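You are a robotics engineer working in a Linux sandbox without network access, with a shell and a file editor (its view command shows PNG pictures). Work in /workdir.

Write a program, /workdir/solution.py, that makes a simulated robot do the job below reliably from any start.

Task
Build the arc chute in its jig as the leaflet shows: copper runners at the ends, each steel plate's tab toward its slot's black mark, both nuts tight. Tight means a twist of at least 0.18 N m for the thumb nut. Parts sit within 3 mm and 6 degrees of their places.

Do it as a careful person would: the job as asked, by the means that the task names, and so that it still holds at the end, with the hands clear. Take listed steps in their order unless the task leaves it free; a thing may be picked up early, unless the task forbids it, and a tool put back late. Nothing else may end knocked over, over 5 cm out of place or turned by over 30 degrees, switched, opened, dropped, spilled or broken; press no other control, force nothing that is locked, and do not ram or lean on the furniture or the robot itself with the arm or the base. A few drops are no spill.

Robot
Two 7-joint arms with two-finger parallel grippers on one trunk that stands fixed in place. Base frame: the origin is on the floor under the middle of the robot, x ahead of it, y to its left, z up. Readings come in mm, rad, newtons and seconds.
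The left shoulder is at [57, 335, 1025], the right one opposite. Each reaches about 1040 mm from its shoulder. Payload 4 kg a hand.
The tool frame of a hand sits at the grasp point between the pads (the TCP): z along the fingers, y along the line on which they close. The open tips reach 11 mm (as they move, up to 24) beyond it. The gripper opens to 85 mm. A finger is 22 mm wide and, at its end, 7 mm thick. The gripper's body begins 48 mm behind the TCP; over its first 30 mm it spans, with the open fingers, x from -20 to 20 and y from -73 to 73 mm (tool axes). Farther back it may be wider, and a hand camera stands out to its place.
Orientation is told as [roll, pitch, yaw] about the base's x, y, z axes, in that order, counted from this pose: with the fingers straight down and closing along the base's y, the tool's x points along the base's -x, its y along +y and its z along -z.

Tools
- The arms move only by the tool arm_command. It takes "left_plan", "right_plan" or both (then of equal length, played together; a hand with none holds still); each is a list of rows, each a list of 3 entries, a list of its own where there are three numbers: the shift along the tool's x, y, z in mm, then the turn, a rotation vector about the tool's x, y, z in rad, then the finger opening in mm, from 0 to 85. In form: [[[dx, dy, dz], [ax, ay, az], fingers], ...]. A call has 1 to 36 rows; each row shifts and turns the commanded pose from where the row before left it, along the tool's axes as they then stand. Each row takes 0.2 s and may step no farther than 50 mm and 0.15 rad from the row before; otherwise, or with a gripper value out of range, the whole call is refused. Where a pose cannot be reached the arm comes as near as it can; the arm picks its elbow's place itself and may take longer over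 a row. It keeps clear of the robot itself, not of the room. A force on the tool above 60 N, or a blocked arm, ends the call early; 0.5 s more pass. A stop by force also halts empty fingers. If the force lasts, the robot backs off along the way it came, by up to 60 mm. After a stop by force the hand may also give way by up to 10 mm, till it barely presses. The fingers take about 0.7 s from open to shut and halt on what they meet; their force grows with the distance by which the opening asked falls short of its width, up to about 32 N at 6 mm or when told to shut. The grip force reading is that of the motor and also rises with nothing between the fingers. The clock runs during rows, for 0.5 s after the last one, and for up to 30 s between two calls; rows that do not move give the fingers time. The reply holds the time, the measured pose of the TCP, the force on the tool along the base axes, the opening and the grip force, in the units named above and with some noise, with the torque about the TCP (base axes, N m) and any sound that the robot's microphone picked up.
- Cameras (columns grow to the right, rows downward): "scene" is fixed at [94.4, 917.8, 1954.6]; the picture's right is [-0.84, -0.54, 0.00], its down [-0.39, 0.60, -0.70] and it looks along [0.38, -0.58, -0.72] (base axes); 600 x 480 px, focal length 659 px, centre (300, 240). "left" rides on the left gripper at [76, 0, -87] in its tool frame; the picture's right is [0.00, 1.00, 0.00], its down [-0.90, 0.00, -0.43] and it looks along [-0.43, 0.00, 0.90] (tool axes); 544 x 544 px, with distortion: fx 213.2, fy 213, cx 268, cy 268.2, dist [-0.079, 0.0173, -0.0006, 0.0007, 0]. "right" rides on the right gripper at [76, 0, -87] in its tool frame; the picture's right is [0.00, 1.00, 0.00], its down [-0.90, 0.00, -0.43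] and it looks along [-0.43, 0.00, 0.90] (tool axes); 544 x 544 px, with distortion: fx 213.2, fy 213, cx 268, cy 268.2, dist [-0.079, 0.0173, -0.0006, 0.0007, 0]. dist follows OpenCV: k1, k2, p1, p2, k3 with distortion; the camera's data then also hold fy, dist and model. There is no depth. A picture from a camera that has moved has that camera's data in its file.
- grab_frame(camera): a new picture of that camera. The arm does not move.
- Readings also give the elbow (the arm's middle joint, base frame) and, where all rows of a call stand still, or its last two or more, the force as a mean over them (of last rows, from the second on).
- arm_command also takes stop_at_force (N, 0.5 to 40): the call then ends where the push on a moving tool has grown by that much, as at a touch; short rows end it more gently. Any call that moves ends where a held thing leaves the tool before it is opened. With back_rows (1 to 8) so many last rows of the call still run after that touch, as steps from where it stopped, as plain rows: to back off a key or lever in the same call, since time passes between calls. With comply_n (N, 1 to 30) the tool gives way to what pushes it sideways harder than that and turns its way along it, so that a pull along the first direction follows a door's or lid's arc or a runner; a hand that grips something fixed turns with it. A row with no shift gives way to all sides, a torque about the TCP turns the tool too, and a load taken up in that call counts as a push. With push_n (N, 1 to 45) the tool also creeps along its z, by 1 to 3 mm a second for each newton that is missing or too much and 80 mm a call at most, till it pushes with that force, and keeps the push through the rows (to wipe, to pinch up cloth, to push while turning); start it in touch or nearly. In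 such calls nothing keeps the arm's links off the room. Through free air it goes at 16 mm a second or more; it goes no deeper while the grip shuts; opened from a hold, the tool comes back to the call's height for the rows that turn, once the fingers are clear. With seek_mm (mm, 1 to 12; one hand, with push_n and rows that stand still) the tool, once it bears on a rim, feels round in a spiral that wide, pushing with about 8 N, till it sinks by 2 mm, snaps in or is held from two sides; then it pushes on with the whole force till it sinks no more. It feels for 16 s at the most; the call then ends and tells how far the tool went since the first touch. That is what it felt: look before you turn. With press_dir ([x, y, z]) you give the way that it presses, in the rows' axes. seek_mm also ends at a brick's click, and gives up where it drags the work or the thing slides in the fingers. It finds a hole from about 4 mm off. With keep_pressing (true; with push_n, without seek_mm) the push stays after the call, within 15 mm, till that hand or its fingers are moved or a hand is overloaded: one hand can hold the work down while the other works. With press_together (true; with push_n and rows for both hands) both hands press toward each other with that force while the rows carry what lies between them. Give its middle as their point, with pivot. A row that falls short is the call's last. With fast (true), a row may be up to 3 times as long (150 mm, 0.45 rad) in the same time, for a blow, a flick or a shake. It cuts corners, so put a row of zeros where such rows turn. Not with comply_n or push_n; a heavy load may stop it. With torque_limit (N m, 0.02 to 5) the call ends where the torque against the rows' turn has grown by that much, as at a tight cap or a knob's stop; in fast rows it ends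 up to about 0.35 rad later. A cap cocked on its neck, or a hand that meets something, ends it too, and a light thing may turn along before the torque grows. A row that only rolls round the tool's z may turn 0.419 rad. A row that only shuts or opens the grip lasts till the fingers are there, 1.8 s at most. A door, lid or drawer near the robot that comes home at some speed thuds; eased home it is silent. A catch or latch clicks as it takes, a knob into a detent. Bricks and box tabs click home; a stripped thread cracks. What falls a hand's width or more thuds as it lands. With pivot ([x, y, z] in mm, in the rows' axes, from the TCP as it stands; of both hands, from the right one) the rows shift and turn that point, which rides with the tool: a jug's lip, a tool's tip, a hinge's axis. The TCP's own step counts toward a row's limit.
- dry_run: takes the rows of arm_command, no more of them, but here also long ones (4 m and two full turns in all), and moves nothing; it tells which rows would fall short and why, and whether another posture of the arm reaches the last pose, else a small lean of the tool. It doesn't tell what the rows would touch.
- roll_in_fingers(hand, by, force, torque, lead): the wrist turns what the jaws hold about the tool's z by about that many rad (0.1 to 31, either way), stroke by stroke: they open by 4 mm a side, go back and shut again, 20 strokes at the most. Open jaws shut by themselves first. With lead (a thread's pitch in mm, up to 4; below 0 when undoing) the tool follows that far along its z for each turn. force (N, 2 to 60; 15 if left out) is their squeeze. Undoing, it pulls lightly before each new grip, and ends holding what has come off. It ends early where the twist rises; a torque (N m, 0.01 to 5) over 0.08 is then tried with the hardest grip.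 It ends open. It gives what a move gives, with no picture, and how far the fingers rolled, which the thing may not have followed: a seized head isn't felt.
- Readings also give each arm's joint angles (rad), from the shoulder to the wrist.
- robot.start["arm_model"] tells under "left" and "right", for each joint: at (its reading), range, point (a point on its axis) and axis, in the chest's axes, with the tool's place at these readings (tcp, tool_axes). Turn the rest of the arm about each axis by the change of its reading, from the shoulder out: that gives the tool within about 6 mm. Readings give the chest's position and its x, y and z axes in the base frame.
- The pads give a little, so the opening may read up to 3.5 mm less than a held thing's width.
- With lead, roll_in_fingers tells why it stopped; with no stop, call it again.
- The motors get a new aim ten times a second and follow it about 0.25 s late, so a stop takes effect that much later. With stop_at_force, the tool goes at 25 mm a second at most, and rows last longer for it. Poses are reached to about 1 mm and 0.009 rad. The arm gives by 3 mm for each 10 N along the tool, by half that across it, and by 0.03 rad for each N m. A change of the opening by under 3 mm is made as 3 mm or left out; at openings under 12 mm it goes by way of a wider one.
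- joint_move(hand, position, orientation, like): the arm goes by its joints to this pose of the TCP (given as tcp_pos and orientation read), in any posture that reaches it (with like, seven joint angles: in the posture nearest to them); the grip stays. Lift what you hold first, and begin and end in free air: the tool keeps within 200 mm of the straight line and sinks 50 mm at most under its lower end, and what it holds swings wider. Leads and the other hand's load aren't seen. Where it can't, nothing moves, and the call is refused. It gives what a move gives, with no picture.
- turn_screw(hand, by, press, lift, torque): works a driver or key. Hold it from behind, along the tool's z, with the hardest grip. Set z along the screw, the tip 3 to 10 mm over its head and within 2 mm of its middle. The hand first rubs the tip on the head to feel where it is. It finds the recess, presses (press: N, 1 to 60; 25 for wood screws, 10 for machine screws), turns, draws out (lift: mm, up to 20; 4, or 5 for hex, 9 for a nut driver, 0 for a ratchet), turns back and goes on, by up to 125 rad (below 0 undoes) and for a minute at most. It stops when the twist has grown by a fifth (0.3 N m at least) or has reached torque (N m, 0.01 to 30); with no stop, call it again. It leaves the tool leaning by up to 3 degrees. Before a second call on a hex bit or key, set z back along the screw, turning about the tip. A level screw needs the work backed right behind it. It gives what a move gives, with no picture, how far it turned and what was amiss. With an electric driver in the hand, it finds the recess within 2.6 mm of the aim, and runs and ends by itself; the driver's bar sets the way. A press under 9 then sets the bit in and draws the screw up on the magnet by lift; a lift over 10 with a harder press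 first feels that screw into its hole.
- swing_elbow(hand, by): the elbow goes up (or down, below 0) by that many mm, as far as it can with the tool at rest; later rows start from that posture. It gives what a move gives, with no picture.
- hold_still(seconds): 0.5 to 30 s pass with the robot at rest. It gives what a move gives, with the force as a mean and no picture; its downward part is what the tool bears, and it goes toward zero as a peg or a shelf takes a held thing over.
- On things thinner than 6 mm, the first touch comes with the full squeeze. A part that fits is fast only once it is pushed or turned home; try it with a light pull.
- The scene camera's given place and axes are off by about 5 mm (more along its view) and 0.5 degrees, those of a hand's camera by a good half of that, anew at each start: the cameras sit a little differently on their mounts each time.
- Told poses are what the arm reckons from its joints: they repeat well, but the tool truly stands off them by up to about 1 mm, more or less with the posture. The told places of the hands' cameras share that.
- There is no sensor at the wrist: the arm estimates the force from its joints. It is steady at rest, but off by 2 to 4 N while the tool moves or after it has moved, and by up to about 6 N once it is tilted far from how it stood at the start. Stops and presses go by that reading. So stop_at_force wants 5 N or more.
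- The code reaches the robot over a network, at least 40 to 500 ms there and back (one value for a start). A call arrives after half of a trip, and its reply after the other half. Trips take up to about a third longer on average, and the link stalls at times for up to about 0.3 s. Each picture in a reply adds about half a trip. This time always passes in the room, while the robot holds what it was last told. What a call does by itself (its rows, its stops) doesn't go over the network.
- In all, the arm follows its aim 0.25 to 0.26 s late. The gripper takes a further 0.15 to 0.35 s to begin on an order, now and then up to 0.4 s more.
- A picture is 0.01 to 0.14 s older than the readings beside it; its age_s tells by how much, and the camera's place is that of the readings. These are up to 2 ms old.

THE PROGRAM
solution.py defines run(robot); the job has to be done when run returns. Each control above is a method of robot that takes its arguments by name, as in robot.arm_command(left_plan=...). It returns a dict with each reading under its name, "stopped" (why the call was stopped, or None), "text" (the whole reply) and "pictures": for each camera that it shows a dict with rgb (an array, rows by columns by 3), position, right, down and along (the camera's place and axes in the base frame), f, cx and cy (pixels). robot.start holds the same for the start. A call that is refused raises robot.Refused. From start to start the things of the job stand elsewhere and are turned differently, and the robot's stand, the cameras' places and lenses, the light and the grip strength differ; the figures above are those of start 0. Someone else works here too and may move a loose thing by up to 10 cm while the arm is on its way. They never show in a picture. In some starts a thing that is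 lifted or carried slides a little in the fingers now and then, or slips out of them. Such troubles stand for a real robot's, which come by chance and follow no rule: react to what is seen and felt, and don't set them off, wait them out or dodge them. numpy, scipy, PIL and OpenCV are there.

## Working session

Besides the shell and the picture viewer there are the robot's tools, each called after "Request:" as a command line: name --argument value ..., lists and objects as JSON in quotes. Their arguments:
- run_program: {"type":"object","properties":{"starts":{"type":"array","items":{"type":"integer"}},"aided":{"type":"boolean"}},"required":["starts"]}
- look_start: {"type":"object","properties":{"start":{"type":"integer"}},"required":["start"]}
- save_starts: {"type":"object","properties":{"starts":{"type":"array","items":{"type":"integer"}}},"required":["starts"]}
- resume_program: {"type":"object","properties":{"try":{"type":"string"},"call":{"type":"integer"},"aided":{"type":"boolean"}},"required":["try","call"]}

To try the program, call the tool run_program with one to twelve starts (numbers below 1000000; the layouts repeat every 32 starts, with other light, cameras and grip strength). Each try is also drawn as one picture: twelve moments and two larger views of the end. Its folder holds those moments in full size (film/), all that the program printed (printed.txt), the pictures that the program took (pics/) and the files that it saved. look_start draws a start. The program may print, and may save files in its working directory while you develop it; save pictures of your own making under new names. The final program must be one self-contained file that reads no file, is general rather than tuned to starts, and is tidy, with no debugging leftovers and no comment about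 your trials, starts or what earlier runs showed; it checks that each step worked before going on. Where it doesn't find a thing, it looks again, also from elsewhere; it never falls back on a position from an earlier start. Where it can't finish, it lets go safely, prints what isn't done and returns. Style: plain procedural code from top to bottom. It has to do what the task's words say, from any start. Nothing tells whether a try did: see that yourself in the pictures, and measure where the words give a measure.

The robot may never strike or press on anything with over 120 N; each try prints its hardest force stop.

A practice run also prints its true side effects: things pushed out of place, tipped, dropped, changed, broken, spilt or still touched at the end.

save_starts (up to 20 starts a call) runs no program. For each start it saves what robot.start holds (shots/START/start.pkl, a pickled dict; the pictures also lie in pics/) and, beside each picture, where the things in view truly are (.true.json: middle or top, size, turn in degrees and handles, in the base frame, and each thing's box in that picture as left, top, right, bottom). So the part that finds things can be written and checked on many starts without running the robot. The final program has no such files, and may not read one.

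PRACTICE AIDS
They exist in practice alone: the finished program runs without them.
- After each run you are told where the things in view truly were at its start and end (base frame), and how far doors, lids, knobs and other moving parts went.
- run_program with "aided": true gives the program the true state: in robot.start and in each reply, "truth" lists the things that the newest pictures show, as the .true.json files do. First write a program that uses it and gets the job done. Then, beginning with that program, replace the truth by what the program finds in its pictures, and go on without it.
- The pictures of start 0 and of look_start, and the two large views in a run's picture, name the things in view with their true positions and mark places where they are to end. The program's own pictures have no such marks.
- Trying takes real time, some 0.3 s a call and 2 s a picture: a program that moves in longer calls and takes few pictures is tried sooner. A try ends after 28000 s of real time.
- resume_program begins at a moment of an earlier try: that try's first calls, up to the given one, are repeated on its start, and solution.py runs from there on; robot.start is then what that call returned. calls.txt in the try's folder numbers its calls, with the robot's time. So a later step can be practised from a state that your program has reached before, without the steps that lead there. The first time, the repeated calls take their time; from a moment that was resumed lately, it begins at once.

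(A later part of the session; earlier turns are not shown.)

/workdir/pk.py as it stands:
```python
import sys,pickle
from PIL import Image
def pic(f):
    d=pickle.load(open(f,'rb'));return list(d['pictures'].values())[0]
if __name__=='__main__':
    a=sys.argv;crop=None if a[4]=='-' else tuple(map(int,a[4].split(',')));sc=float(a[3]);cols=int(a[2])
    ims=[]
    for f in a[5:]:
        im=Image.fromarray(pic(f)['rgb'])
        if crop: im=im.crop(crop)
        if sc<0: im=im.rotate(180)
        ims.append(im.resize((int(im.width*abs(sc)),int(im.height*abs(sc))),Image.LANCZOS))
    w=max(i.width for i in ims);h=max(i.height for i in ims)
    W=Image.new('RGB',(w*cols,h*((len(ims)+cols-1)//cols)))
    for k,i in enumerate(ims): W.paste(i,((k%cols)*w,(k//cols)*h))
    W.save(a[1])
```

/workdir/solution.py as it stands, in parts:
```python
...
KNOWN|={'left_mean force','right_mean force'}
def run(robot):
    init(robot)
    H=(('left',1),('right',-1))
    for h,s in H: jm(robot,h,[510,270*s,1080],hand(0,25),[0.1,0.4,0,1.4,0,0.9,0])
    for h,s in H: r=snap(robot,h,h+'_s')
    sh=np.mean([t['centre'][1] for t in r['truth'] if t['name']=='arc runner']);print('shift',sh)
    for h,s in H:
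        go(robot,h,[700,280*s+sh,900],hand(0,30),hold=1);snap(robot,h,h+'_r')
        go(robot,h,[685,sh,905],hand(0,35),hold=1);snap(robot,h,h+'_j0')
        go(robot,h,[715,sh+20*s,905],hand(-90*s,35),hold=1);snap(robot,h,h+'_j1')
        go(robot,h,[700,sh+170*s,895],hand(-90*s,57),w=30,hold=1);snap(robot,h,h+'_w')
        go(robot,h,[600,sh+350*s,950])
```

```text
go         t=30.5 p=[ 700.2 -279.8  899.6] err=[ 0.2  0.2 -0.4] rot=[1.73 2.6  4.59] F=[-0.1, -0.5, -1.3] T=[0.08, -0.22, 0.1] w=85.1 g=0.0  []
go         t=33.5 p=[684.4   0.1 905.1] err=[-0.6  0.1  0.1] rot=[-0.82 -0.13 -0.98] F=[0.2, -0.7, -0.7] T=[-0.03, -0.07, 0.18] w=85.1 g=0.1  []
go         t=37.0 p=[715.1 -20.  904.9] err=[ 0.1  0.  -0.1] rot=[1.14 2.46 1.52] F=[0.4, 0.3, -1.3] T=[-0.1, 0.13, 0.0] w=85.1 g=0.1  []
go         t=39.0 p=[ 699.8 -170.5  895.5] err=[-0.2 -0.5  0.5] rot=[ 0.16 -1.09  0.12] F=[0.2, 0.9, -3.0] T=[0.2, 0.17, 0.1] w=29.7 g=0.1  []
go         t=42.0 p=[ 599.7 -349.3  949.1] err=[-0.3  0.7 -0.9] rot=[ 2.16 -0.   -0.2 ] F=[0.5, 1.1, -2.0] T=[0.01, 0.19, 0.11] w=29.7 g=0.1  []

start 6: the program ran to its end; ended at 43 s after 22 calls; force stops 0; side effects: none; picture: runs/012_start6/film.png
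truly, at the start (base frame, mm): arc runner middle [750.0, 295.0, 784.0], turned -90.0 degrees; splitter plate middle [750.0, 273.0, 784.0], turned -90.0 degrees; splitter plate middle [750.0, 251.0, 784.0], turned -90.0 degrees; splitter plate middle [750.0, 231.0, 784.0], turned -90.0 degrees; splitter plate middle [750.0, 209.0, 784.0], turned -90.0 degrees; splitter plate middle [750.0, 187.0, 784.0], turned -90.0 degrees; splitter plate middle [750.0, 165.0, 784.0], turned -90.0 degrees; splitter plate middle [750.0, -263.0, 784.0], turned -90.0 degrees; splitter plate middle [750.0, -285.0, 784.0], turned -90.0 degrees; splitter plate middle [750.0, -307.0, 784.0], turned -90.0 degrees; splitter plate middle [750.0, -331.0, 784.0], turned -90.0 degrees; splitter plate middle [750.0, -351.0, 784.0], turned -90.0 degrees; splitter plate middle [750.0, -375.0, 784.0], turned -90.0 degrees; arc runner middle [750.0, -395.0, 784.0], turned -90.0 degrees; chute hood middle [553.0, 195.0, 759.0], turned 114.0 degrees; flame filter middle [643.0, -352.0, 744.0], turned 97.0 degrees
truly, at the end (base frame, mm): arc runner middle [750.0, 295.0, 784.0], turned -90.0 degrees; splitter plate middle [750.0, 273.0, 784.0], turned -90.0 degrees; splitter plate middle [750.0, 251.0, 784.0], turned -90.0 degrees; splitter plate middle [750.0, 231.0, 784.0], turned -90.0 degrees; splitter plate middle [750.0, 209.0, 784.0], turned -90.0 degrees; splitter plate middle [750.0, 187.0, 784.0], turned -90.0 degrees; splitter plate middle [750.0, 165.0, 784.0], turned -90.0 degrees; splitter plate middle [750.0, -263.0, 784.0], turned -90.0 degrees; splitter plate middle [750.0, -285.0, 784.0], turned -90.0 degrees; splitter plate middle [750.0, -307.0, 784.0], turned -90.0 degrees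; splitter plate middle [750.0, -331.0, 784.0], turned -90.0 degrees; splitter plate middle [750.0, -351.0, 784.0], turned -90.0 degrees; splitter plate middle [750.0, -375.0, 784.0], turned -90.0 degrees; arc runner middle [750.0, -395.0, 784.0], turned -90.0 degrees; chute hood middle [553.0, 195.0, 759.0], turned 114.0 degrees; flame filter middle [643.0, -352.0, 744.0], turned 97.0 degrees
jm         t=9.1 p=[ 509.5  270.3 1080.1] err=[-0.5  0.3  0.1] rot=[ 1.81 -3.67  1.26] F=[1.1, 0.6, 0.0] T=[-0.15, 0.12, 0.1] w=85.2 g=0.0  []
jm         t=15.5 p=[ 510.1 -270.1 1080.3] err=[ 0.1 -0.1  0.3] rot=[ 0.91 -1.67 -0.17] F=[-0.9, 0.7, -1.2] T=[-0.21, -0.3, 0.16] w=85.2 g=0.0  []
shift -50.0
go         t=18.2 p=[700.2 229.7 899.7] err=[ 0.2 -0.3 -0.3] rot=[1.73 3.6  1.4 ] F=[-0.3, 2.4, 0.2] T=[-0.39, 0.08, -0.18] w=85.2 g=0.1  []
go         t=20.9 p=[684.9 -50.8 904.6] err=[-0.1 -0.8 -0.4] rot=[-0.   -0.13 -0.41] F=[1.9, 2.8, -0.1] T=[-0.34, 0.32, -0.17] w=85.2 g=0.0  []
go         t=24.4 p=[714.7 -30.  904.4] err=[-0.3  0.  -0.6] rot=[-1.13 -0.    2.2 ] F=[1.3, 2.1, 1.4] T=[-0.28, 0.29, -0.02] w=85.2 g=0.0  []
go         t=26.3 p=[699.8 121.1 894.8] err=[-0.2  1.1 -0.2] rot=[-0.16 -0.    0.2 ] F=[3.4, 1.2, 2.4] T=[0.06, 0.29, -0.34] w=30.1 g=0.1  []
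go         t=29.1 p=[600.6 298.9 949.1] err=[ 0.6 -1.1 -0.9] rot=[-0.16 -1.09  1.88] F=[3.3, 1.6, 0.2] T=[-0.3, 0.31, -0.29] w=29.4 g=0.0  []
go         t=31.4 p=[ 699.7 -330.7  899.2] err=[-0.3 -0.7 -0.8] rot=[2.6 2.6 1.9] F=[0.8, 1.7, -0.2] T=[-0.36, -0.09, -0.02] w=85.2 g=0.0  []
go         t=34.2 p=[685.2 -49.8 904.7] err=[ 0.2  0.2 -0.3] rot=[1.64 3.87 2.74] F=[0.2, 1.0, -0.8] T=[-0.31, -0.19, 0.03] w=85.2 g=0.1  []
go         t=37.7 p=[715.  -70.8 904.5] err=[ 0.  -0.8 -0.5] rot=[ 0.13 -1.64 -3.35] F=[-1.5, -1.0, 0.7] T=[0.01, -0.26, -0.2] w=85.2 g=0.1  []
go         t=39.7 p=[ 700.  -220.4  895.2] err=[ 0.  -0.4  0.2] rot=[ 2.16 -1.09 -1.88] F=[-1.5, -1.5, 0.7] T=[-0.04, -0.14, -0.47] w=29.4 g=0.0  []
go         t=42.6 p=[ 600.2 -400.   949.3] err=[ 0.2  0.  -0.7] rot=[ 2.16 -1.09 -1.88] F=[-2.7, -1.1, 0.7] T=[0.03, -0.19, -0.43] w=29.4 g=0.0  []

start 7: the program ran to its end; ended at 43 s after 22 calls; force stops 0; side effects: none; picture: runs/012_start7/film.png
truly, at the start (base frame, mm): arc runner middle [750.0, 345.0, 784.0], turned -90.0 degrees; splitter plate middle [750.0, 323.0, 784.0], turned -90.0 degrees; splitter plate middle [750.0, 301.0, 784.0], turned -90.0 degrees; splitter plate middle [750.0, 281.0, 784.0], turned -90.0 degrees; splitter plate middle [750.0, 259.0, 784.0], turned -90.0 degrees; splitter plate middle [750.0, 237.0, 784.0], turned -90.0 degrees; splitter plate middle [750.0, 215.0, 784.0], turned -90.0 degrees; splitter plate middle [750.0, -213.0, 784.0], turned -90.0 degrees; splitter plate middle [750.0, -235.0, 784.0], turned -90.0 degrees; splitter plate middle [750.0, -257.0, 784.0], turned -90.0 degrees; splitter plate middle [750.0, -281.0, 784.0], turned -90.0 degrees; splitter plate middle [750.0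, -301.0, 784.0], turned -90.0 degrees; splitter plate middle [750.0, -325.0, 784.0], turned -90.0 degrees; arc runner middle [750.0, -345.0, 784.0], turned -90.0 degrees; chute hood middle [608.0, 276.0, 759.0], turned 49.0 degrees; flame filter middle [604.0, -320.0, 744.0], turned 131.0 degrees
truly, at the end (base frame, mm): arc runner middle [750.0, 345.0, 784.0], turned -90.0 degrees; splitter plate middle [750.0, 323.0, 784.0], turned -90.0 degrees; splitter plate middle [750.0, 301.0, 784.0], turned -90.0 degrees; splitter plate middle [750.0, 281.0, 784.0], turned -90.0 degrees; splitter plate middle [750.0, 259.0, 784.0], turned -90.0 degrees; splitter plate middle [750.0, 237.0, 784.0], turned -90.0 degrees; splitter plate middle [750.0, 215.0, 784.0], turned -90.0 degrees; splitter plate middle [750.0, -213.0, 784.0], turned -90.0 degrees; splitter plate middle [750.0, -235.0, 784.0], turned -90.0 degrees; splitter plate middle [750.0, -257.0, 784.0], turned -90.0 degrees; splitter plate middle [750.0, -281.0, 784.0], turned -90.0 degrees; splitter plate middle [750.0, -301.0, 784.0], turned -90.0 degrees; splitter plate middle [750.0, -325.0, 784.0], turned -90.0 degrees; arc runner middle [750.0, -345.0, 784.0], turned -90.0 degrees; chute hood middle [608.0, 276.0, 759.0], turned 49.0 degrees; flame filter middle [604.0, -320.0, 744.0], turned 131.0 degrees
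jm         t=6.9 p=[ 509.7  270.1 1080.3] err=[-0.3  0.1  0.3] rot=[-0.    1.33  3.59] F=[-1.7, -0.7, -0.1] T=[-0.08, -0.17, 0.14] w=85.0 g=0.0  []
jm         t=13.8 p=[ 509.9 -270.1 1080.3] err=[-0.1 -0.1  0.3] rot=[ 0.9  -1.67 -4.17] F=[-0.3, -1.2, -2.5] T=[0.07, -0.26, 0.1] w=85.0 g=0.0  []
shift 0.0
go         t=16.7 p=[700.4 279.8 899.8] err=[ 0.4 -0.2 -0.2] rot=[3.47 1.6  0.4 ] F=[-1.0, 0.4, -1.4] T=[-0.11, -0.16, -0.11] w=85.0 g=0.1  []
go         t=19.5 p=[685.   -0.5 904.7] err=[ 0.  -0.5 -0.3] rot=[-1.64  1.86 -0.74] F=[-2.6, -2.1, -1.2] T=[0.19, -0.31, 0.11] w=85.0 g=0.0  []
go         t=23.1 p=[714.9  19.6 904.7] err=[-0.1 -0.4 -0.3] rot=[-3.14 -4.09  1.08] F=[0.1, 1.7, 1.1] T=[-0.1, -0.13, 0.07] w=85.0 g=0.0  []
go         t=25.3 p=[699.7 170.2 895.4] err=[-0.3  0.2  0.4] rot=[ 1.83 -3.82  2.07] F=[2.0, 2.3, 1.0] T=[-0.28, -0.01, -0.18] w=30.4 g=0.1  []
go         t=28.3 p=[600.6 349.6 950. ] err=[ 0.6 -0.4  0. ] rot=[-0.16 -1.09 -2.12] F=[0.2, 0.7, 0.4] T=[-0.1, -0.12, -0.13] w=30.4 g=0.1  []
go         t=30.7 p=[ 699.8 -279.6  899.6] err=[-0.2  0.4 -0.4] rot=[-3.47  1.6  -1.4 ] F=[-1.1, -0.2, -0.9] T=[0.06, -0.36, 0.07] w=85.0 g=0.0  []
go         t=33.7 p=[684.7   0.5 904.7] err=[-0.3  0.5 -0.3] rot=[-2.45 -2.14 -0.13] F=[-0.2, -0.3, -1.4] T=[-0.2, -0.31, 0.0] w=85.0 g=0.0  []
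go         t=37.3 p=[715.  -20.1 904.8] err=[ 0.  -0.1 -0.2] rot=[ 3.14 -3.27 -0.5 ] F=[-0.6, -0.1, -2.0] T=[0.1, -0.05, -0.06] w=85.0 g=0.0  []
go         t=39.5 p=[ 699.6 -169.8  895.2] err=[-0.4  0.2  0.2] rot=[-1.83 -1.64  1.28] F=[1.3, 0.5, -1.8] T=[0.2, 0.05, 0.15] w=30.0 g=0.1  []
go         t=42.4 p=[ 599.6 -349.6  950. ] err=[-0.4  0.4  0. ] rot=[-3.83 -1.65  1.28] F=[0.8, -0.5, -1.7] T=[0.23, 0.03, -0.07] w=30.0 g=0.1  []

start 8: the program ran to its end; ended at 47 s after 22 calls; force stops 0; side effects: none; picture: runs/012_start8/film.png
truly, at the start (base frame, mm): arc runner middle [750.0, 345.0, 784.0], turned -90.0 degrees; splitter plate middle [750.0, 323.0, 784.0], turned -90.0 degrees; splitter plate middle [750.0, 301.0, 784.0], turned -90.0 degrees; splitter plate middle [750.0, 281.0, 784.0], turned -90.0 degrees; splitter plate middle [750.0, 259.0, 784.0], turned -90.0 degrees; splitter plate middle [750.0, 237.0, 784.0], turned -90.0 degrees; splitter plate middle [750.0, 215.0, 784.0], turned -90.0 degrees; splitter plate middle [750.0, -213.0, 784.0], turned -90.0 degrees; splitter plate middle [750.0, -235.0, 784.0], turned -90.0 degrees; splitter plate middle [750.0, -257.0, 784.0], turned -90.0 degrees; splitter plate middle [750.0, -281.0, 784.0], turned -90.0 degrees; splitter plate middle [750.0, -301.0, 784.0], turned -90.0 degrees; splitter plate middle [750.0, -325.0, 784.0], turned -90.0 degrees; arc runner middle [750.0, -345.0, 784.0], turned -90.0 degrees; chute hood middle [651.0, 320.0, 759.0], turned -72.0 degrees; flame filter middle [608.0, -430.0, 744.0], turned -52.0 degrees
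truly, at the end (base frame, mm): arc runner middle [750.0, 345.0, 784.0], turned -90.0 degrees; splitter plate middle [750.0, 323.0, 784.0], turned -90.0 degrees; splitter plate middle [750.0, 301.0, 784.0], turned -90.0 degrees; splitter plate middle [750.0, 281.0, 784.0], turned -90.0 degrees; splitter plate middle [750.0, 259.0, 784.0], turned -90.0 degrees; splitter plate middle [750.0, 237.0, 784.0], turned -90.0 degrees; splitter plate middle [750.0, 215.0, 784.0], turned -90.0 degrees; splitter plate middle [750.0, -213.0, 784.0], turned -90.0 degrees; splitter plate middle [750.0, -235.0, 784.0], turned -90.0 degrees; splitter plate middle [750.0, -257.0, 784.0], turned -90.0 degrees; splitter plate middle [750.0, -281.0, 784.0], turned -90.0 degrees; splitter plate middle [750.0, -301.0, 784.0], turned -90.0 degrees; splitter plate middle [750.0, -325.0, 784.0], turned -90.0 degrees; arc runner middle [750.0, -345.0, 784.0], turned -90.0 degrees; chute hood middle [651.0, 320.0, 759.0], turned -72.0 degrees; flame filter middle [608.0, -430.0, 744.0], turned -52.0 degrees
jm         t=6.9 p=[ 510.1  270.1 1080.1] err=[0.1 0.1 0.1] rot=[-3.63  0.33 -0.1 ] F=[1.4, 0.9, -0.7] T=[-0.12, 0.13, -0.1] w=85.1 g=0.0  []
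jm         t=15.7 p=[ 509.7 -269.5 1079.8] err=[-0.3  0.5 -0.2] rot=[-2.71 -3.67  2.32] F=[1.7, -0.1, 0.9] T=[0.14, 0.37, -0.02] w=85.1 g=0.1  []
shift 0.0
go         t=19.0 p=[700.2 280.1 899.2] err=[ 0.2  0.1 -0.8] rot=[ 0.    1.6  -3.59] F=[2.6, 1.4, -1.9] T=[-0.15, 0.17, 0.06] w=85.1 g=0.0  []
go         t=22.1 p=[684.7  -0.3 905.4] err=[-0.3 -0.3  0.4] rot=[-1.63 -2.14  2.44] F=[0.9, 1.0, -1.3] T=[0.0, -0.09, -0.07] w=85.1 g=0.1  []
go         t=26.1 p=[714.9  19.9 905.2] err=[-0.1 -0.1  0.2] rot=[-0.14  2.46  0.48] F=[-1.1, 0.4, -2.2] T=[-0.07, -0.24, 0.2] w=85.1 g=0.0  []
go         t=28.6 p=[699.8 170.1 895.5] err=[-0.2  0.1  0.5] rot=[-0.17  2.72 -0.99] F=[1.3, -1.6, -2.6] T=[-0.12, -0.01, -0.04] w=30.0 g=0.1  []
go         t=31.2 p=[599.1 351.2 950.1] err=[-0.9  1.2  0.1] rot=[-0.17  1.63  2.69] F=[-0.7, -0.4, -0.9] T=[0.13, -0.23, 0.31] w=30.0 g=0.1  []
go         t=33.6 p=[ 699.8 -279.3  899. ] err=[-0.2  0.7 -1. ] rot=[-1.73  3.6  -0.4 ] F=[0.8, 0.7, 3.0] T=[0.14, 0.17, -0.05] w=85.1 g=0.2  []
go         t=36.9 p=[684.8   0.3 905.2] err=[-0.2  0.3  0.2] rot=[ 1.64 -2.13  1.56] F=[3.4, 1.1, 1.8] T=[0.11, 0.6, -0.16] w=85.1 g=0.0  []
go         t=40.8 p=[714.6 -20.2 905.2] err=[-0.4 -0.2  0.2] rot=[ 2.13 -0.   -2.2 ] F=[3.1, 0.1, 1.9] T=[-0.04, 0.38, 0.36] w=85.1 g=0.1  []
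go         t=43.3 p=[ 700.1 -170.2  895. ] err=[ 0.1 -0.2  0. ] rot=[ 1.16 -2.18 -3.56] F=[3.4, 1.3, 2.1] T=[-0.48, 0.14, 0.4] w=30.0 g=0.1  []
go         t=46.5 p=[ 600.4 -349.9  950.1] err=[0.4 0.1 0.1] rot=[ 0.16 -2.72 -2.4 ] F=[3.7, 2.3, 2.5] T=[-0.43, 0.21, 0.35] w=30.0 g=0.0  []

start 9: the program ran to its end; ended at 42 s after 22 calls; force stops 0; side effects: none; picture: runs/012_start9/film.png
truly, at the start (base frame, mm): arc runner middle [750.0, 345.0, 784.0], turned -90.0 degrees; splitter plate middle [750.0, 323.0, 784.0], turned -90.0 degrees; splitter plate middle [750.0, 301.0, 784.0], turned -90.0 degrees; splitter plate middle [750.0, 281.0, 784.0], turned -90.0 degrees; splitter plate middle [750.0, 259.0, 784.0], turned -90.0 degrees; splitter plate middle [750.0, 237.0, 784.0], turned -90.0 degrees; splitter plate middle [750.0, 215.0, 784.0], turned -90.0 degrees; splitter plate middle [750.0, -213.0, 784.0], turned -90.0 degrees; splitter plate middle [750.0, -235.0, 784.0], turned -90.0 degrees; splitter plate middle [750.0, -257.0, 784.0], turned -90.0 degrees; splitter plate middle [750.0, -281.0, 784.0], turned -90.0 degrees; splitter plate middle [750.0, -301.0, 784.0], turned -90.0 degrees; splitter plate middle [750.0, -325.0, 784.0], turned -90.0 degrees; arc runner middle [750.0, -345.0, 784.0], turned -90.0 degrees; chute hood middle [602.0, 214.0, 759.0], turned -94.0 degrees; flame filter middle [551.0, -287.0, 744.0], turned 64.0 degrees
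truly, at the end (base frame, mm): arc runner middle [750.0, 345.0, 784.0], turned -90.0 degrees; splitter plate middle [750.0, 323.0, 784.0], turned -90.0 degrees; splitter plate middle [750.0, 301.0, 784.0], turned -90.0 degrees; splitter plate middle [750.0, 281.0, 784.0], turned -90.0 degrees; splitter plate middle [750.0, 259.0, 784.0], turned -90.0 degrees; splitter plate middle [750.0, 237.0, 784.0], turned -90.0 degrees; splitter plate middle [750.0, 215.0, 784.0], turned -90.0 degrees; splitter plate middle [750.0, -213.0, 784.0], turned -90.0 degrees; splitter plate middle [750.0, -235.0, 784.0], turned -90.0 degrees; splitter plate middle [750.0, -257.0, 784.0], turned -90.0 degrees; splitter plate middle [750.0, -281.0, 784.0], turned -90.0 degrees; splitter plate middle [750.0, -301.0, 784.0], turned -90.0 degrees; splitter plate middle [750.0, -325.0, 784.0], turned -90.0 degrees; arc runner middle [750.0, -345.0, 784.0], turned -90.0 degrees; chute hood middle [602.0, 214.0, 759.0], turned -94.0 degrees; flame filter middle [551.0, -287.0, 744.0], turned 64.0 degrees
jm         t=6.8 p=[ 509.6  269.9 1079.7] err=[-0.4 -0.1 -0.3] rot=[-0.   -4.67 -1.59] F=[0.6, 1.2, -0.9] T=[-0.03, -0.03, -0.15] w=85.2 g=0.1  []
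jm         t=13.8 p=[ 509.6 -270.  1080.3] err=[-0.4  0.   0.3] rot=[-0.9  -1.67  3.17] F=[-0.4, 0.8, 0.1] T=[0.01, -0.22, 0.08] w=85.2 g=0.1  []
shift 0.0
go         t=16.7 p=[700.3 279.7 899.5] err=[ 0.3 -0.3 -0.5] rot=[-1.73  3.6  -4.59] F=[0.0, -1.4, 1.3] T=[0.34, 0.11, 0.0] w=85.2 g=0.2  []
go         t=19.5 p=[684.3  -0.5 904.3] err=[-0.7 -0.5 -0.7] rot=[ 2.46 -0.13  2.13] F=[-0.3, -1.4, 0.5] T=[0.28, -0.13, -0.04] w=85.2 g=0.1  []
go         t=23.1 p=[714.7  19.3 904.7] err=[-0.3 -0.7 -0.3] rot=[-5.13 -0.82  2.78] F=[0.6, 1.0, 1.3] T=[0.09, -0.02, -0.09] w=85.2 g=0.0  []
go         t=25.1 p=[700.1 169.8 895. ] err=[ 0.1 -0.2  0. ] rot=[-1.17 -1.63 -3.28] F=[0.5, 0.4, 3.0] T=[0.6, -0.11, -0.27] w=30.0 g=0.0  []
go         t=28.0 p=[599.6 348.7 949.4] err=[-0.4 -1.3 -0.6] rot=[-0.17 -2.18 -2.44] F=[-0.6, 0.4, 2.1] T=[0.49, -0.19, -0.02] w=30.0 g=0.0  []
go         t=30.3 p=[ 699.6 -279.8  899.3] err=[-0.4  0.2 -0.7] rot=[-3.47  5.6  -0.4 ] F=[1.5, 0.1, -0.3] T=[0.07, 0.08, 0.27] w=85.2 g=0.0  []
go         t=33.1 p=[684.4   0.1 904.7] err=[-0.6  0.1 -0.3] rot=[-4.1  -0.13 -4.46] F=[0.3, -0.3, -1.2] T=[0.27, -0.29, 0.13] w=85.2 g=0.1  []
go         t=36.6 p=[714.6 -19.6 905. ] err=[-0.4  0.4  0. ] rot=[ 0.14 -1.64  0.65] F=[-0.2, 2.1, -1.6] T=[-0.14, 0.24, -0.05] w=85.2 g=0.1  []
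go         t=38.7 p=[ 699.3 -169.9  895.2] err=[-0.7  0.1  0.2] rot=[ 0.16 -1.09  2.12] F=[0.1, -0.3, -1.5] T=[0.3, 0.07, 0.12] w=30.0 g=0.1  []
go         t=41.6 p=[ 600.2 -349.1  950.2] err=[0.2 0.9 0.2] rot=[-1.84 -1.09  2.12] F=[-0.7, 1.6, -1.5] T=[0.04, -0.03, 0.11] w=30.0 g=0.1  []

start 10: the program ran to its end; ended at 41 s after 22 calls; force stops 0; side effects: none; picture: runs/012_start10/film.png
truly, at the start (base frame, mm): arc runner middle [750.0, 395.0, 784.0], turned -90.0 degrees; splitter plate middle [750.0, 373.0, 784.0], turned -90.0 degrees; splitter plate middle [750.0, 351.0, 784.0], turned -90.0 degrees; splitter plate middle [750.0, 331.0, 784.0], turned -90.0 degrees; splitter plate middle [750.0, 309.0, 784.0], turned -90.0 degrees; splitter plate middle [750.0, 287.0, 784.0], turned -90.0 degrees; splitter plate middle [750.0, 265.0, 784.0], turned -90.0 degrees; splitter plate middle [750.0, -163.0, 784.0], turned -90.0 degrees; splitter plate middle [750.0, -185.0, 784.0], turned -90.0 degrees; splitter plate middle [750.0, -207.0, 784.0], turned -90.0 degrees; splitter plate middle [750.0, -231.0, 784.0], turned -90.0 degrees; splitter plate middle [750.0, -251.0, 784.0], turned -90.0 degrees; splitter plate middle [750.0, -275.0, 784.0], turned -90.0 degrees; arc runner middle [750.0, -295.0, 784.0], turned -90.0 degrees; chute hood middle [599.0, 283.0, 759.0], turned -51.0 degrees; flame filter middle [529.0, -216.0, 744.0], turned 101.0 degrees
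truly, at the end (base frame, mm): arc runner middle [750.0, 395.0, 784.0], turned -90.0 degrees; splitter plate middle [750.0, 373.0, 784.0], turned -90.0 degrees; splitter plate middle [750.0, 351.0, 784.0], turned -90.0 degrees; splitter plate middle [750.0, 331.0, 784.0], turned -90.0 degrees; splitter plate middle [750.0, 309.0, 784.0], turned -90.0 degrees; splitter plate middle [750.0, 287.0, 784.0], turned -90.0 degrees; splitter plate middle [750.0, 265.0, 784.0], turned -90.0 degrees; splitter plate middle [750.0, -163.0, 784.0], turned -90.0 degrees; splitter plate middle [750.0, -185.0, 784.0], turned -90.0 degrees; splitter plate middle [750.0, -207.0, 784.0], turned -90.0 degrees; splitter plate middle [750.0, -231.0, 784.0], turned -90.0 degrees; splitter plate middle [750.0, -251.0, 784.0], turned -90.0 degrees; splitter plate middle [750.0, -275.0, 784.0], turned -90.0 degrees; arc runner middle [750.0, -295.0, 784.0], turned -90.0 degrees; chute hood middle [599.0, 283.0, 759.0], turned -51.0 degrees; flame filter middle [529.0, -216.0, 744.0], turned 101.0 degrees
jm         t=8.8 p=[ 509.9  269.8 1079.6] err=[-0.1 -0.2 -0.4] rot=[ 1.81 -1.67  3.44] F=[-0.7, 0.7, -1.2] T=[0.18, -0.24, -0.05] w=85.3 g=0.0  []
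jm         t=15.8 p=[ 509.3 -270.1 1080.1] err=[-0.7 -0.1  0.1] rot=[-0.01 -3.67 -3.59] F=[-2.9, -0.6, 1.0] T=[0.33, -0.37, 0.14] w=85.3 g=0.1  []
shift 50.0
go         t=18.3 p=[700.2 330.7 899.7] err=[ 0.2  0.7 -0.3] rot=[-0.    0.6   3.59] F=[0.5, 0.9, -0.2] T=[0.06, 0.09, -0.25] w=85.3 g=0.1  []
go         t=20.8 p=[684.6  49.9 905. ] err=[-0.4 -0.1  0. ] rot=[ 0.    3.87 -0.59] F=[0.2, 0.7, 0.3] T=[0.22, 0.0, -0.2] w=85.3 g=0.0  []
go         t=24.1 p=[715.   69.8 904.7] err=[ 0.  -0.2 -0.3] rot=[-2.14  1.63  1.05] F=[-1.2, 2.2, -1.0] T=[-0.36, -0.3, 0.06] w=85.3 g=0.0  []
go         t=26.0 p=[700.1 220.4 895.7] err=[0.1 0.4 0.7] rot=[-2.16 -1.09  3.88] F=[-1.5, 3.8, -2.1] T=[-0.54, -0.33, 0.14] w=30.0 g=0.0  []
go         t=28.7 p=[600.4 399.1 950. ] err=[ 0.4 -0.9  0. ] rot=[-2.16 -0.    3.2 ] F=[-1.6, 3.1, -3.1] T=[-0.67, -0.21, 0.08] w=30.0 g=0.0  []
go         t=30.9 p=[ 699.8 -230.1  900. ] err=[-0.2 -0.1  0. ] rot=[-0.    1.6   1.59] F=[-2.0, -0.8, 0.6] T=[0.36, -0.25, 0.0] w=85.3 g=0.1  []
go         t=33.5 p=[684.7  50.5 904.7] err=[-0.3  0.5 -0.3] rot=[-0.    1.87  0.59] F=[-1.9, 0.1, 2.8] T=[0.3, -0.1, -0.19] w=85.3 g=0.1  []
go         t=36.9 p=[714.9  30.  904.4] err=[-0.1  0.  -0.6] rot=[ 0.14 -0.82  1.22] F=[-1.4, -2.1, -0.1] T=[0.48, 0.06, -0.32] w=85.3 g=0.1  []
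go         t=38.7 p=[ 699.7 -120.3  894.9] err=[-0.3 -0.3 -0.1] rot=[ 2.16 -0.   -2.2 ] F=[-2.3, -0.7, 1.4] T=[0.18, 0.0, -0.44] w=30.0 g=0.0  []
go         t=40.8 p=[ 599.5 -300.5  950.9] err=[-0.5 -0.5  0.9] rot=[ 1.16 -2.72 -4.4 ] F=[-0.7, -0.4, 1.9] T=[0.17, 0.1, -0.46] w=30.0 g=0.1  []

start 11: the program ran to its end; ended at 44 s after 22 calls; force stops 0; side effects: none; picture: runs/012_start11/film.png
truly, at the start (base frame, mm): arc runner middle [750.0, 345.0, 784.0], turned -90.0 degrees; splitter plate middle [750.0, 323.0, 784.0], turned -90.0 degrees; splitter plate middle [750.0, 301.0, 784.0], turned -90.0 degrees; splitter plate middle [750.0, 281.0, 784.0], turned -90.0 degrees; splitter plate middle [750.0, 259.0, 784.0], turned -90.0 degrees; splitter plate middle [750.0, 237.0, 784.0], turned -90.0 degrees; splitter plate middle [750.0, 215.0, 784.0], turned -90.0 degrees; splitter plate middle [750.0, -213.0, 784.0], turned -90.0 degrees; splitter plate middle [750.0, -235.0, 784.0], turned -90.0 degrees; splitter plate middle [750.0, -257.0, 784.0], turned -90.0 degrees; splitter plate middle [750.0, -281.0, 784.0], turned -90.0 degrees; splitter plate middle [750.0, -301.0, 784.0], turned -90.0 degrees; splitter plate middle [750.0, -325.0, 784.0], turned -90.0 degrees; arc runner middle [750.0, -345.0, 784.0], turned -90.0 degrees; chute hood middle [555.0, 149.0, 759.0], turned 116.0 degrees; flame filter middle [622.0, -308.0, 744.0], turned -59.0 degrees
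truly, at the end (base frame, mm): arc runner middle [750.0, 345.0, 784.0], turned -90.0 degrees; splitter plate middle [750.0, 323.0, 784.0], turned -90.0 degrees; splitter plate middle [750.0, 301.0, 784.0], turned -90.0 degrees; splitter plate middle [750.0, 281.0, 784.0], turned -90.0 degrees; splitter plate middle [750.0, 259.0, 784.0], turned -90.0 degrees; splitter plate middle [750.0, 237.0, 784.0], turned -90.0 degrees; splitter plate middle [750.0, 215.0, 784.0], turned -90.0 degrees; splitter plate middle [750.0, -213.0, 784.0], turned -90.0 degrees; splitter plate middle [750.0, -235.0, 784.0], turned -90.0 degrees; splitter plate middle [750.0, -257.0, 784.0], turned -90.0 degrees; splitter plate middle [750.0, -281.0, 784.0], turned -90.0 degrees; splitter plate middle [750.0, -301.0, 784.0], turned -90.0 degrees; splitter plate middle [750.0, -325.0, 784.0], turned -90.0 degrees; arc runner middle [750.0, -345.0, 784.0], turned -90.0 degrees; chute hood middle [555.0, 149.0, 759.0], turned 116.0 degrees; flame filter middle [622.0, -308.0, 744.0], turned -59.0 degrees
jm         t=6.9 p=[ 509.9  269.7 1080.2] err=[-0.1 -0.3  0.2] rot=[-0.    3.33  0.41] F=[2.1, 0.0, -1.0] T=[-0.09, 0.34, -0.05] w=85.3 g=0.1  []
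jm         t=13.8 p=[ 509.8 -269.8 1079.8] err=[-0.2  0.2 -0.2] rot=[ 1.81 -1.67  2.44] F=[-0.7, 0.1, -0.5] T=[0.01, -0.18, -0.05] w=85.3 g=0.1  []
shift 0.0
go         t=16.8 p=[699.8 279.8 899.9] err=[-0.2 -0.2 -0.1] rot=[ 2.6   1.6  -0.09] F=[1.6, -0.7, -1.0] T=[0.11, 0.16, 0.01] w=85.3 g=0.0  []
go         t=19.9 p=[684.4  -0.1 904.7] err=[-0.6 -0.1 -0.3] rot=[ 0.   -0.13  3.59] F=[2.7, -1.3, -1.4] T=[0.15, 0.21, -0.01] w=85.3 g=0.1  []
go         t=23.6 p=[714.9  19.3 904.7] err=[-0.1 -0.7 -0.3] rot=[-2.14 -4.09  1.08] F=[0.1, -1.3, 1.5] T=[0.26, -0.04, -0.07] w=85.3 g=0.1  []
go         t=26.0 p=[699.9 170.4 894.8] err=[-0.1  0.4 -0.2] rot=[-0.16 -2.72  2.4 ] F=[0.9, -1.6, 2.0] T=[0.39, 0.06, -0.24] w=29.9 g=0.0  []
go         t=29.0 p=[600.  349.3 949.9] err=[ 0.  -0.7 -0.1] rot=[-0.16 -2.72  2.4 ] F=[1.1, -0.5, 2.5] T=[0.42, 0.12, -0.14] w=29.9 g=0.0  []
go         t=31.3 p=[ 700.  -280.3  899.3] err=[ 0.  -0.3 -0.7] rot=[-1.73  0.6  -1.41] F=[-1.1, 0.1, -0.5] T=[-0.19, -0.21, -0.02] w=85.3 g=0.1  []
go         t=34.4 p=[685.1   0.4 904.5] err=[ 0.1  0.4 -0.5] rot=[-1.65  2.86  2.45] F=[0.3, 0.5, -0.5] T=[-0.06, 0.09, -0.09] w=85.3 g=0.1  []
go         t=38.1 p=[715.1 -20.  904.2] err=[ 0.1  0.  -0.8] rot=[1.13 0.   1.8 ] F=[-0.4, -1.7, -0.4] T=[0.33, -0.2, -0.17] w=85.3 g=0.1  []
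go         t=40.4 p=[ 700.  -170.2  894.9] err=[ 0.  -0.2 -0.1] rot=[ 3.16 -2.71 -2.4 ] F=[0.3, 0.2, -1.3] T=[0.23, -0.29, -0.03] w=29.9 g=0.0  []
go         t=43.4 p=[ 599.6 -350.   950.1] err=[-0.4  0.   0.1] rot=[ 2.17 -1.63  1.28] F=[-0.4, -1.0, -1.2] T=[0.18, -0.26, -0.16] w=29.9 g=0.2  []
```

```bash
cd /workdir; ls runs
```

```text
003_start0
004_start0
005_start0
006_start0
007_start0
008_start0
009_start0
010_start0
011_start0
012_start0
012_start1
012_start10
012_start11
012_start2
012_start3
012_start4
012_start5
012_start6
012_start7
012_start8
012_start9
```

```bash
cd /workdir; sed -i 's/^def run(robot):/def show(*a): pass\ndef run(robot):/' solution.py; python3 pk.py v/a.png 4 .75 - runs/012_start{0,4,9}/left_s.pkl runs/012_start9/right_s.pkl runs/012_start0/left_{r,j0,j1,w}.pkl runs/012_start6/right_{r,j0,j1,w}.pkl
```

```text
(no output)
```

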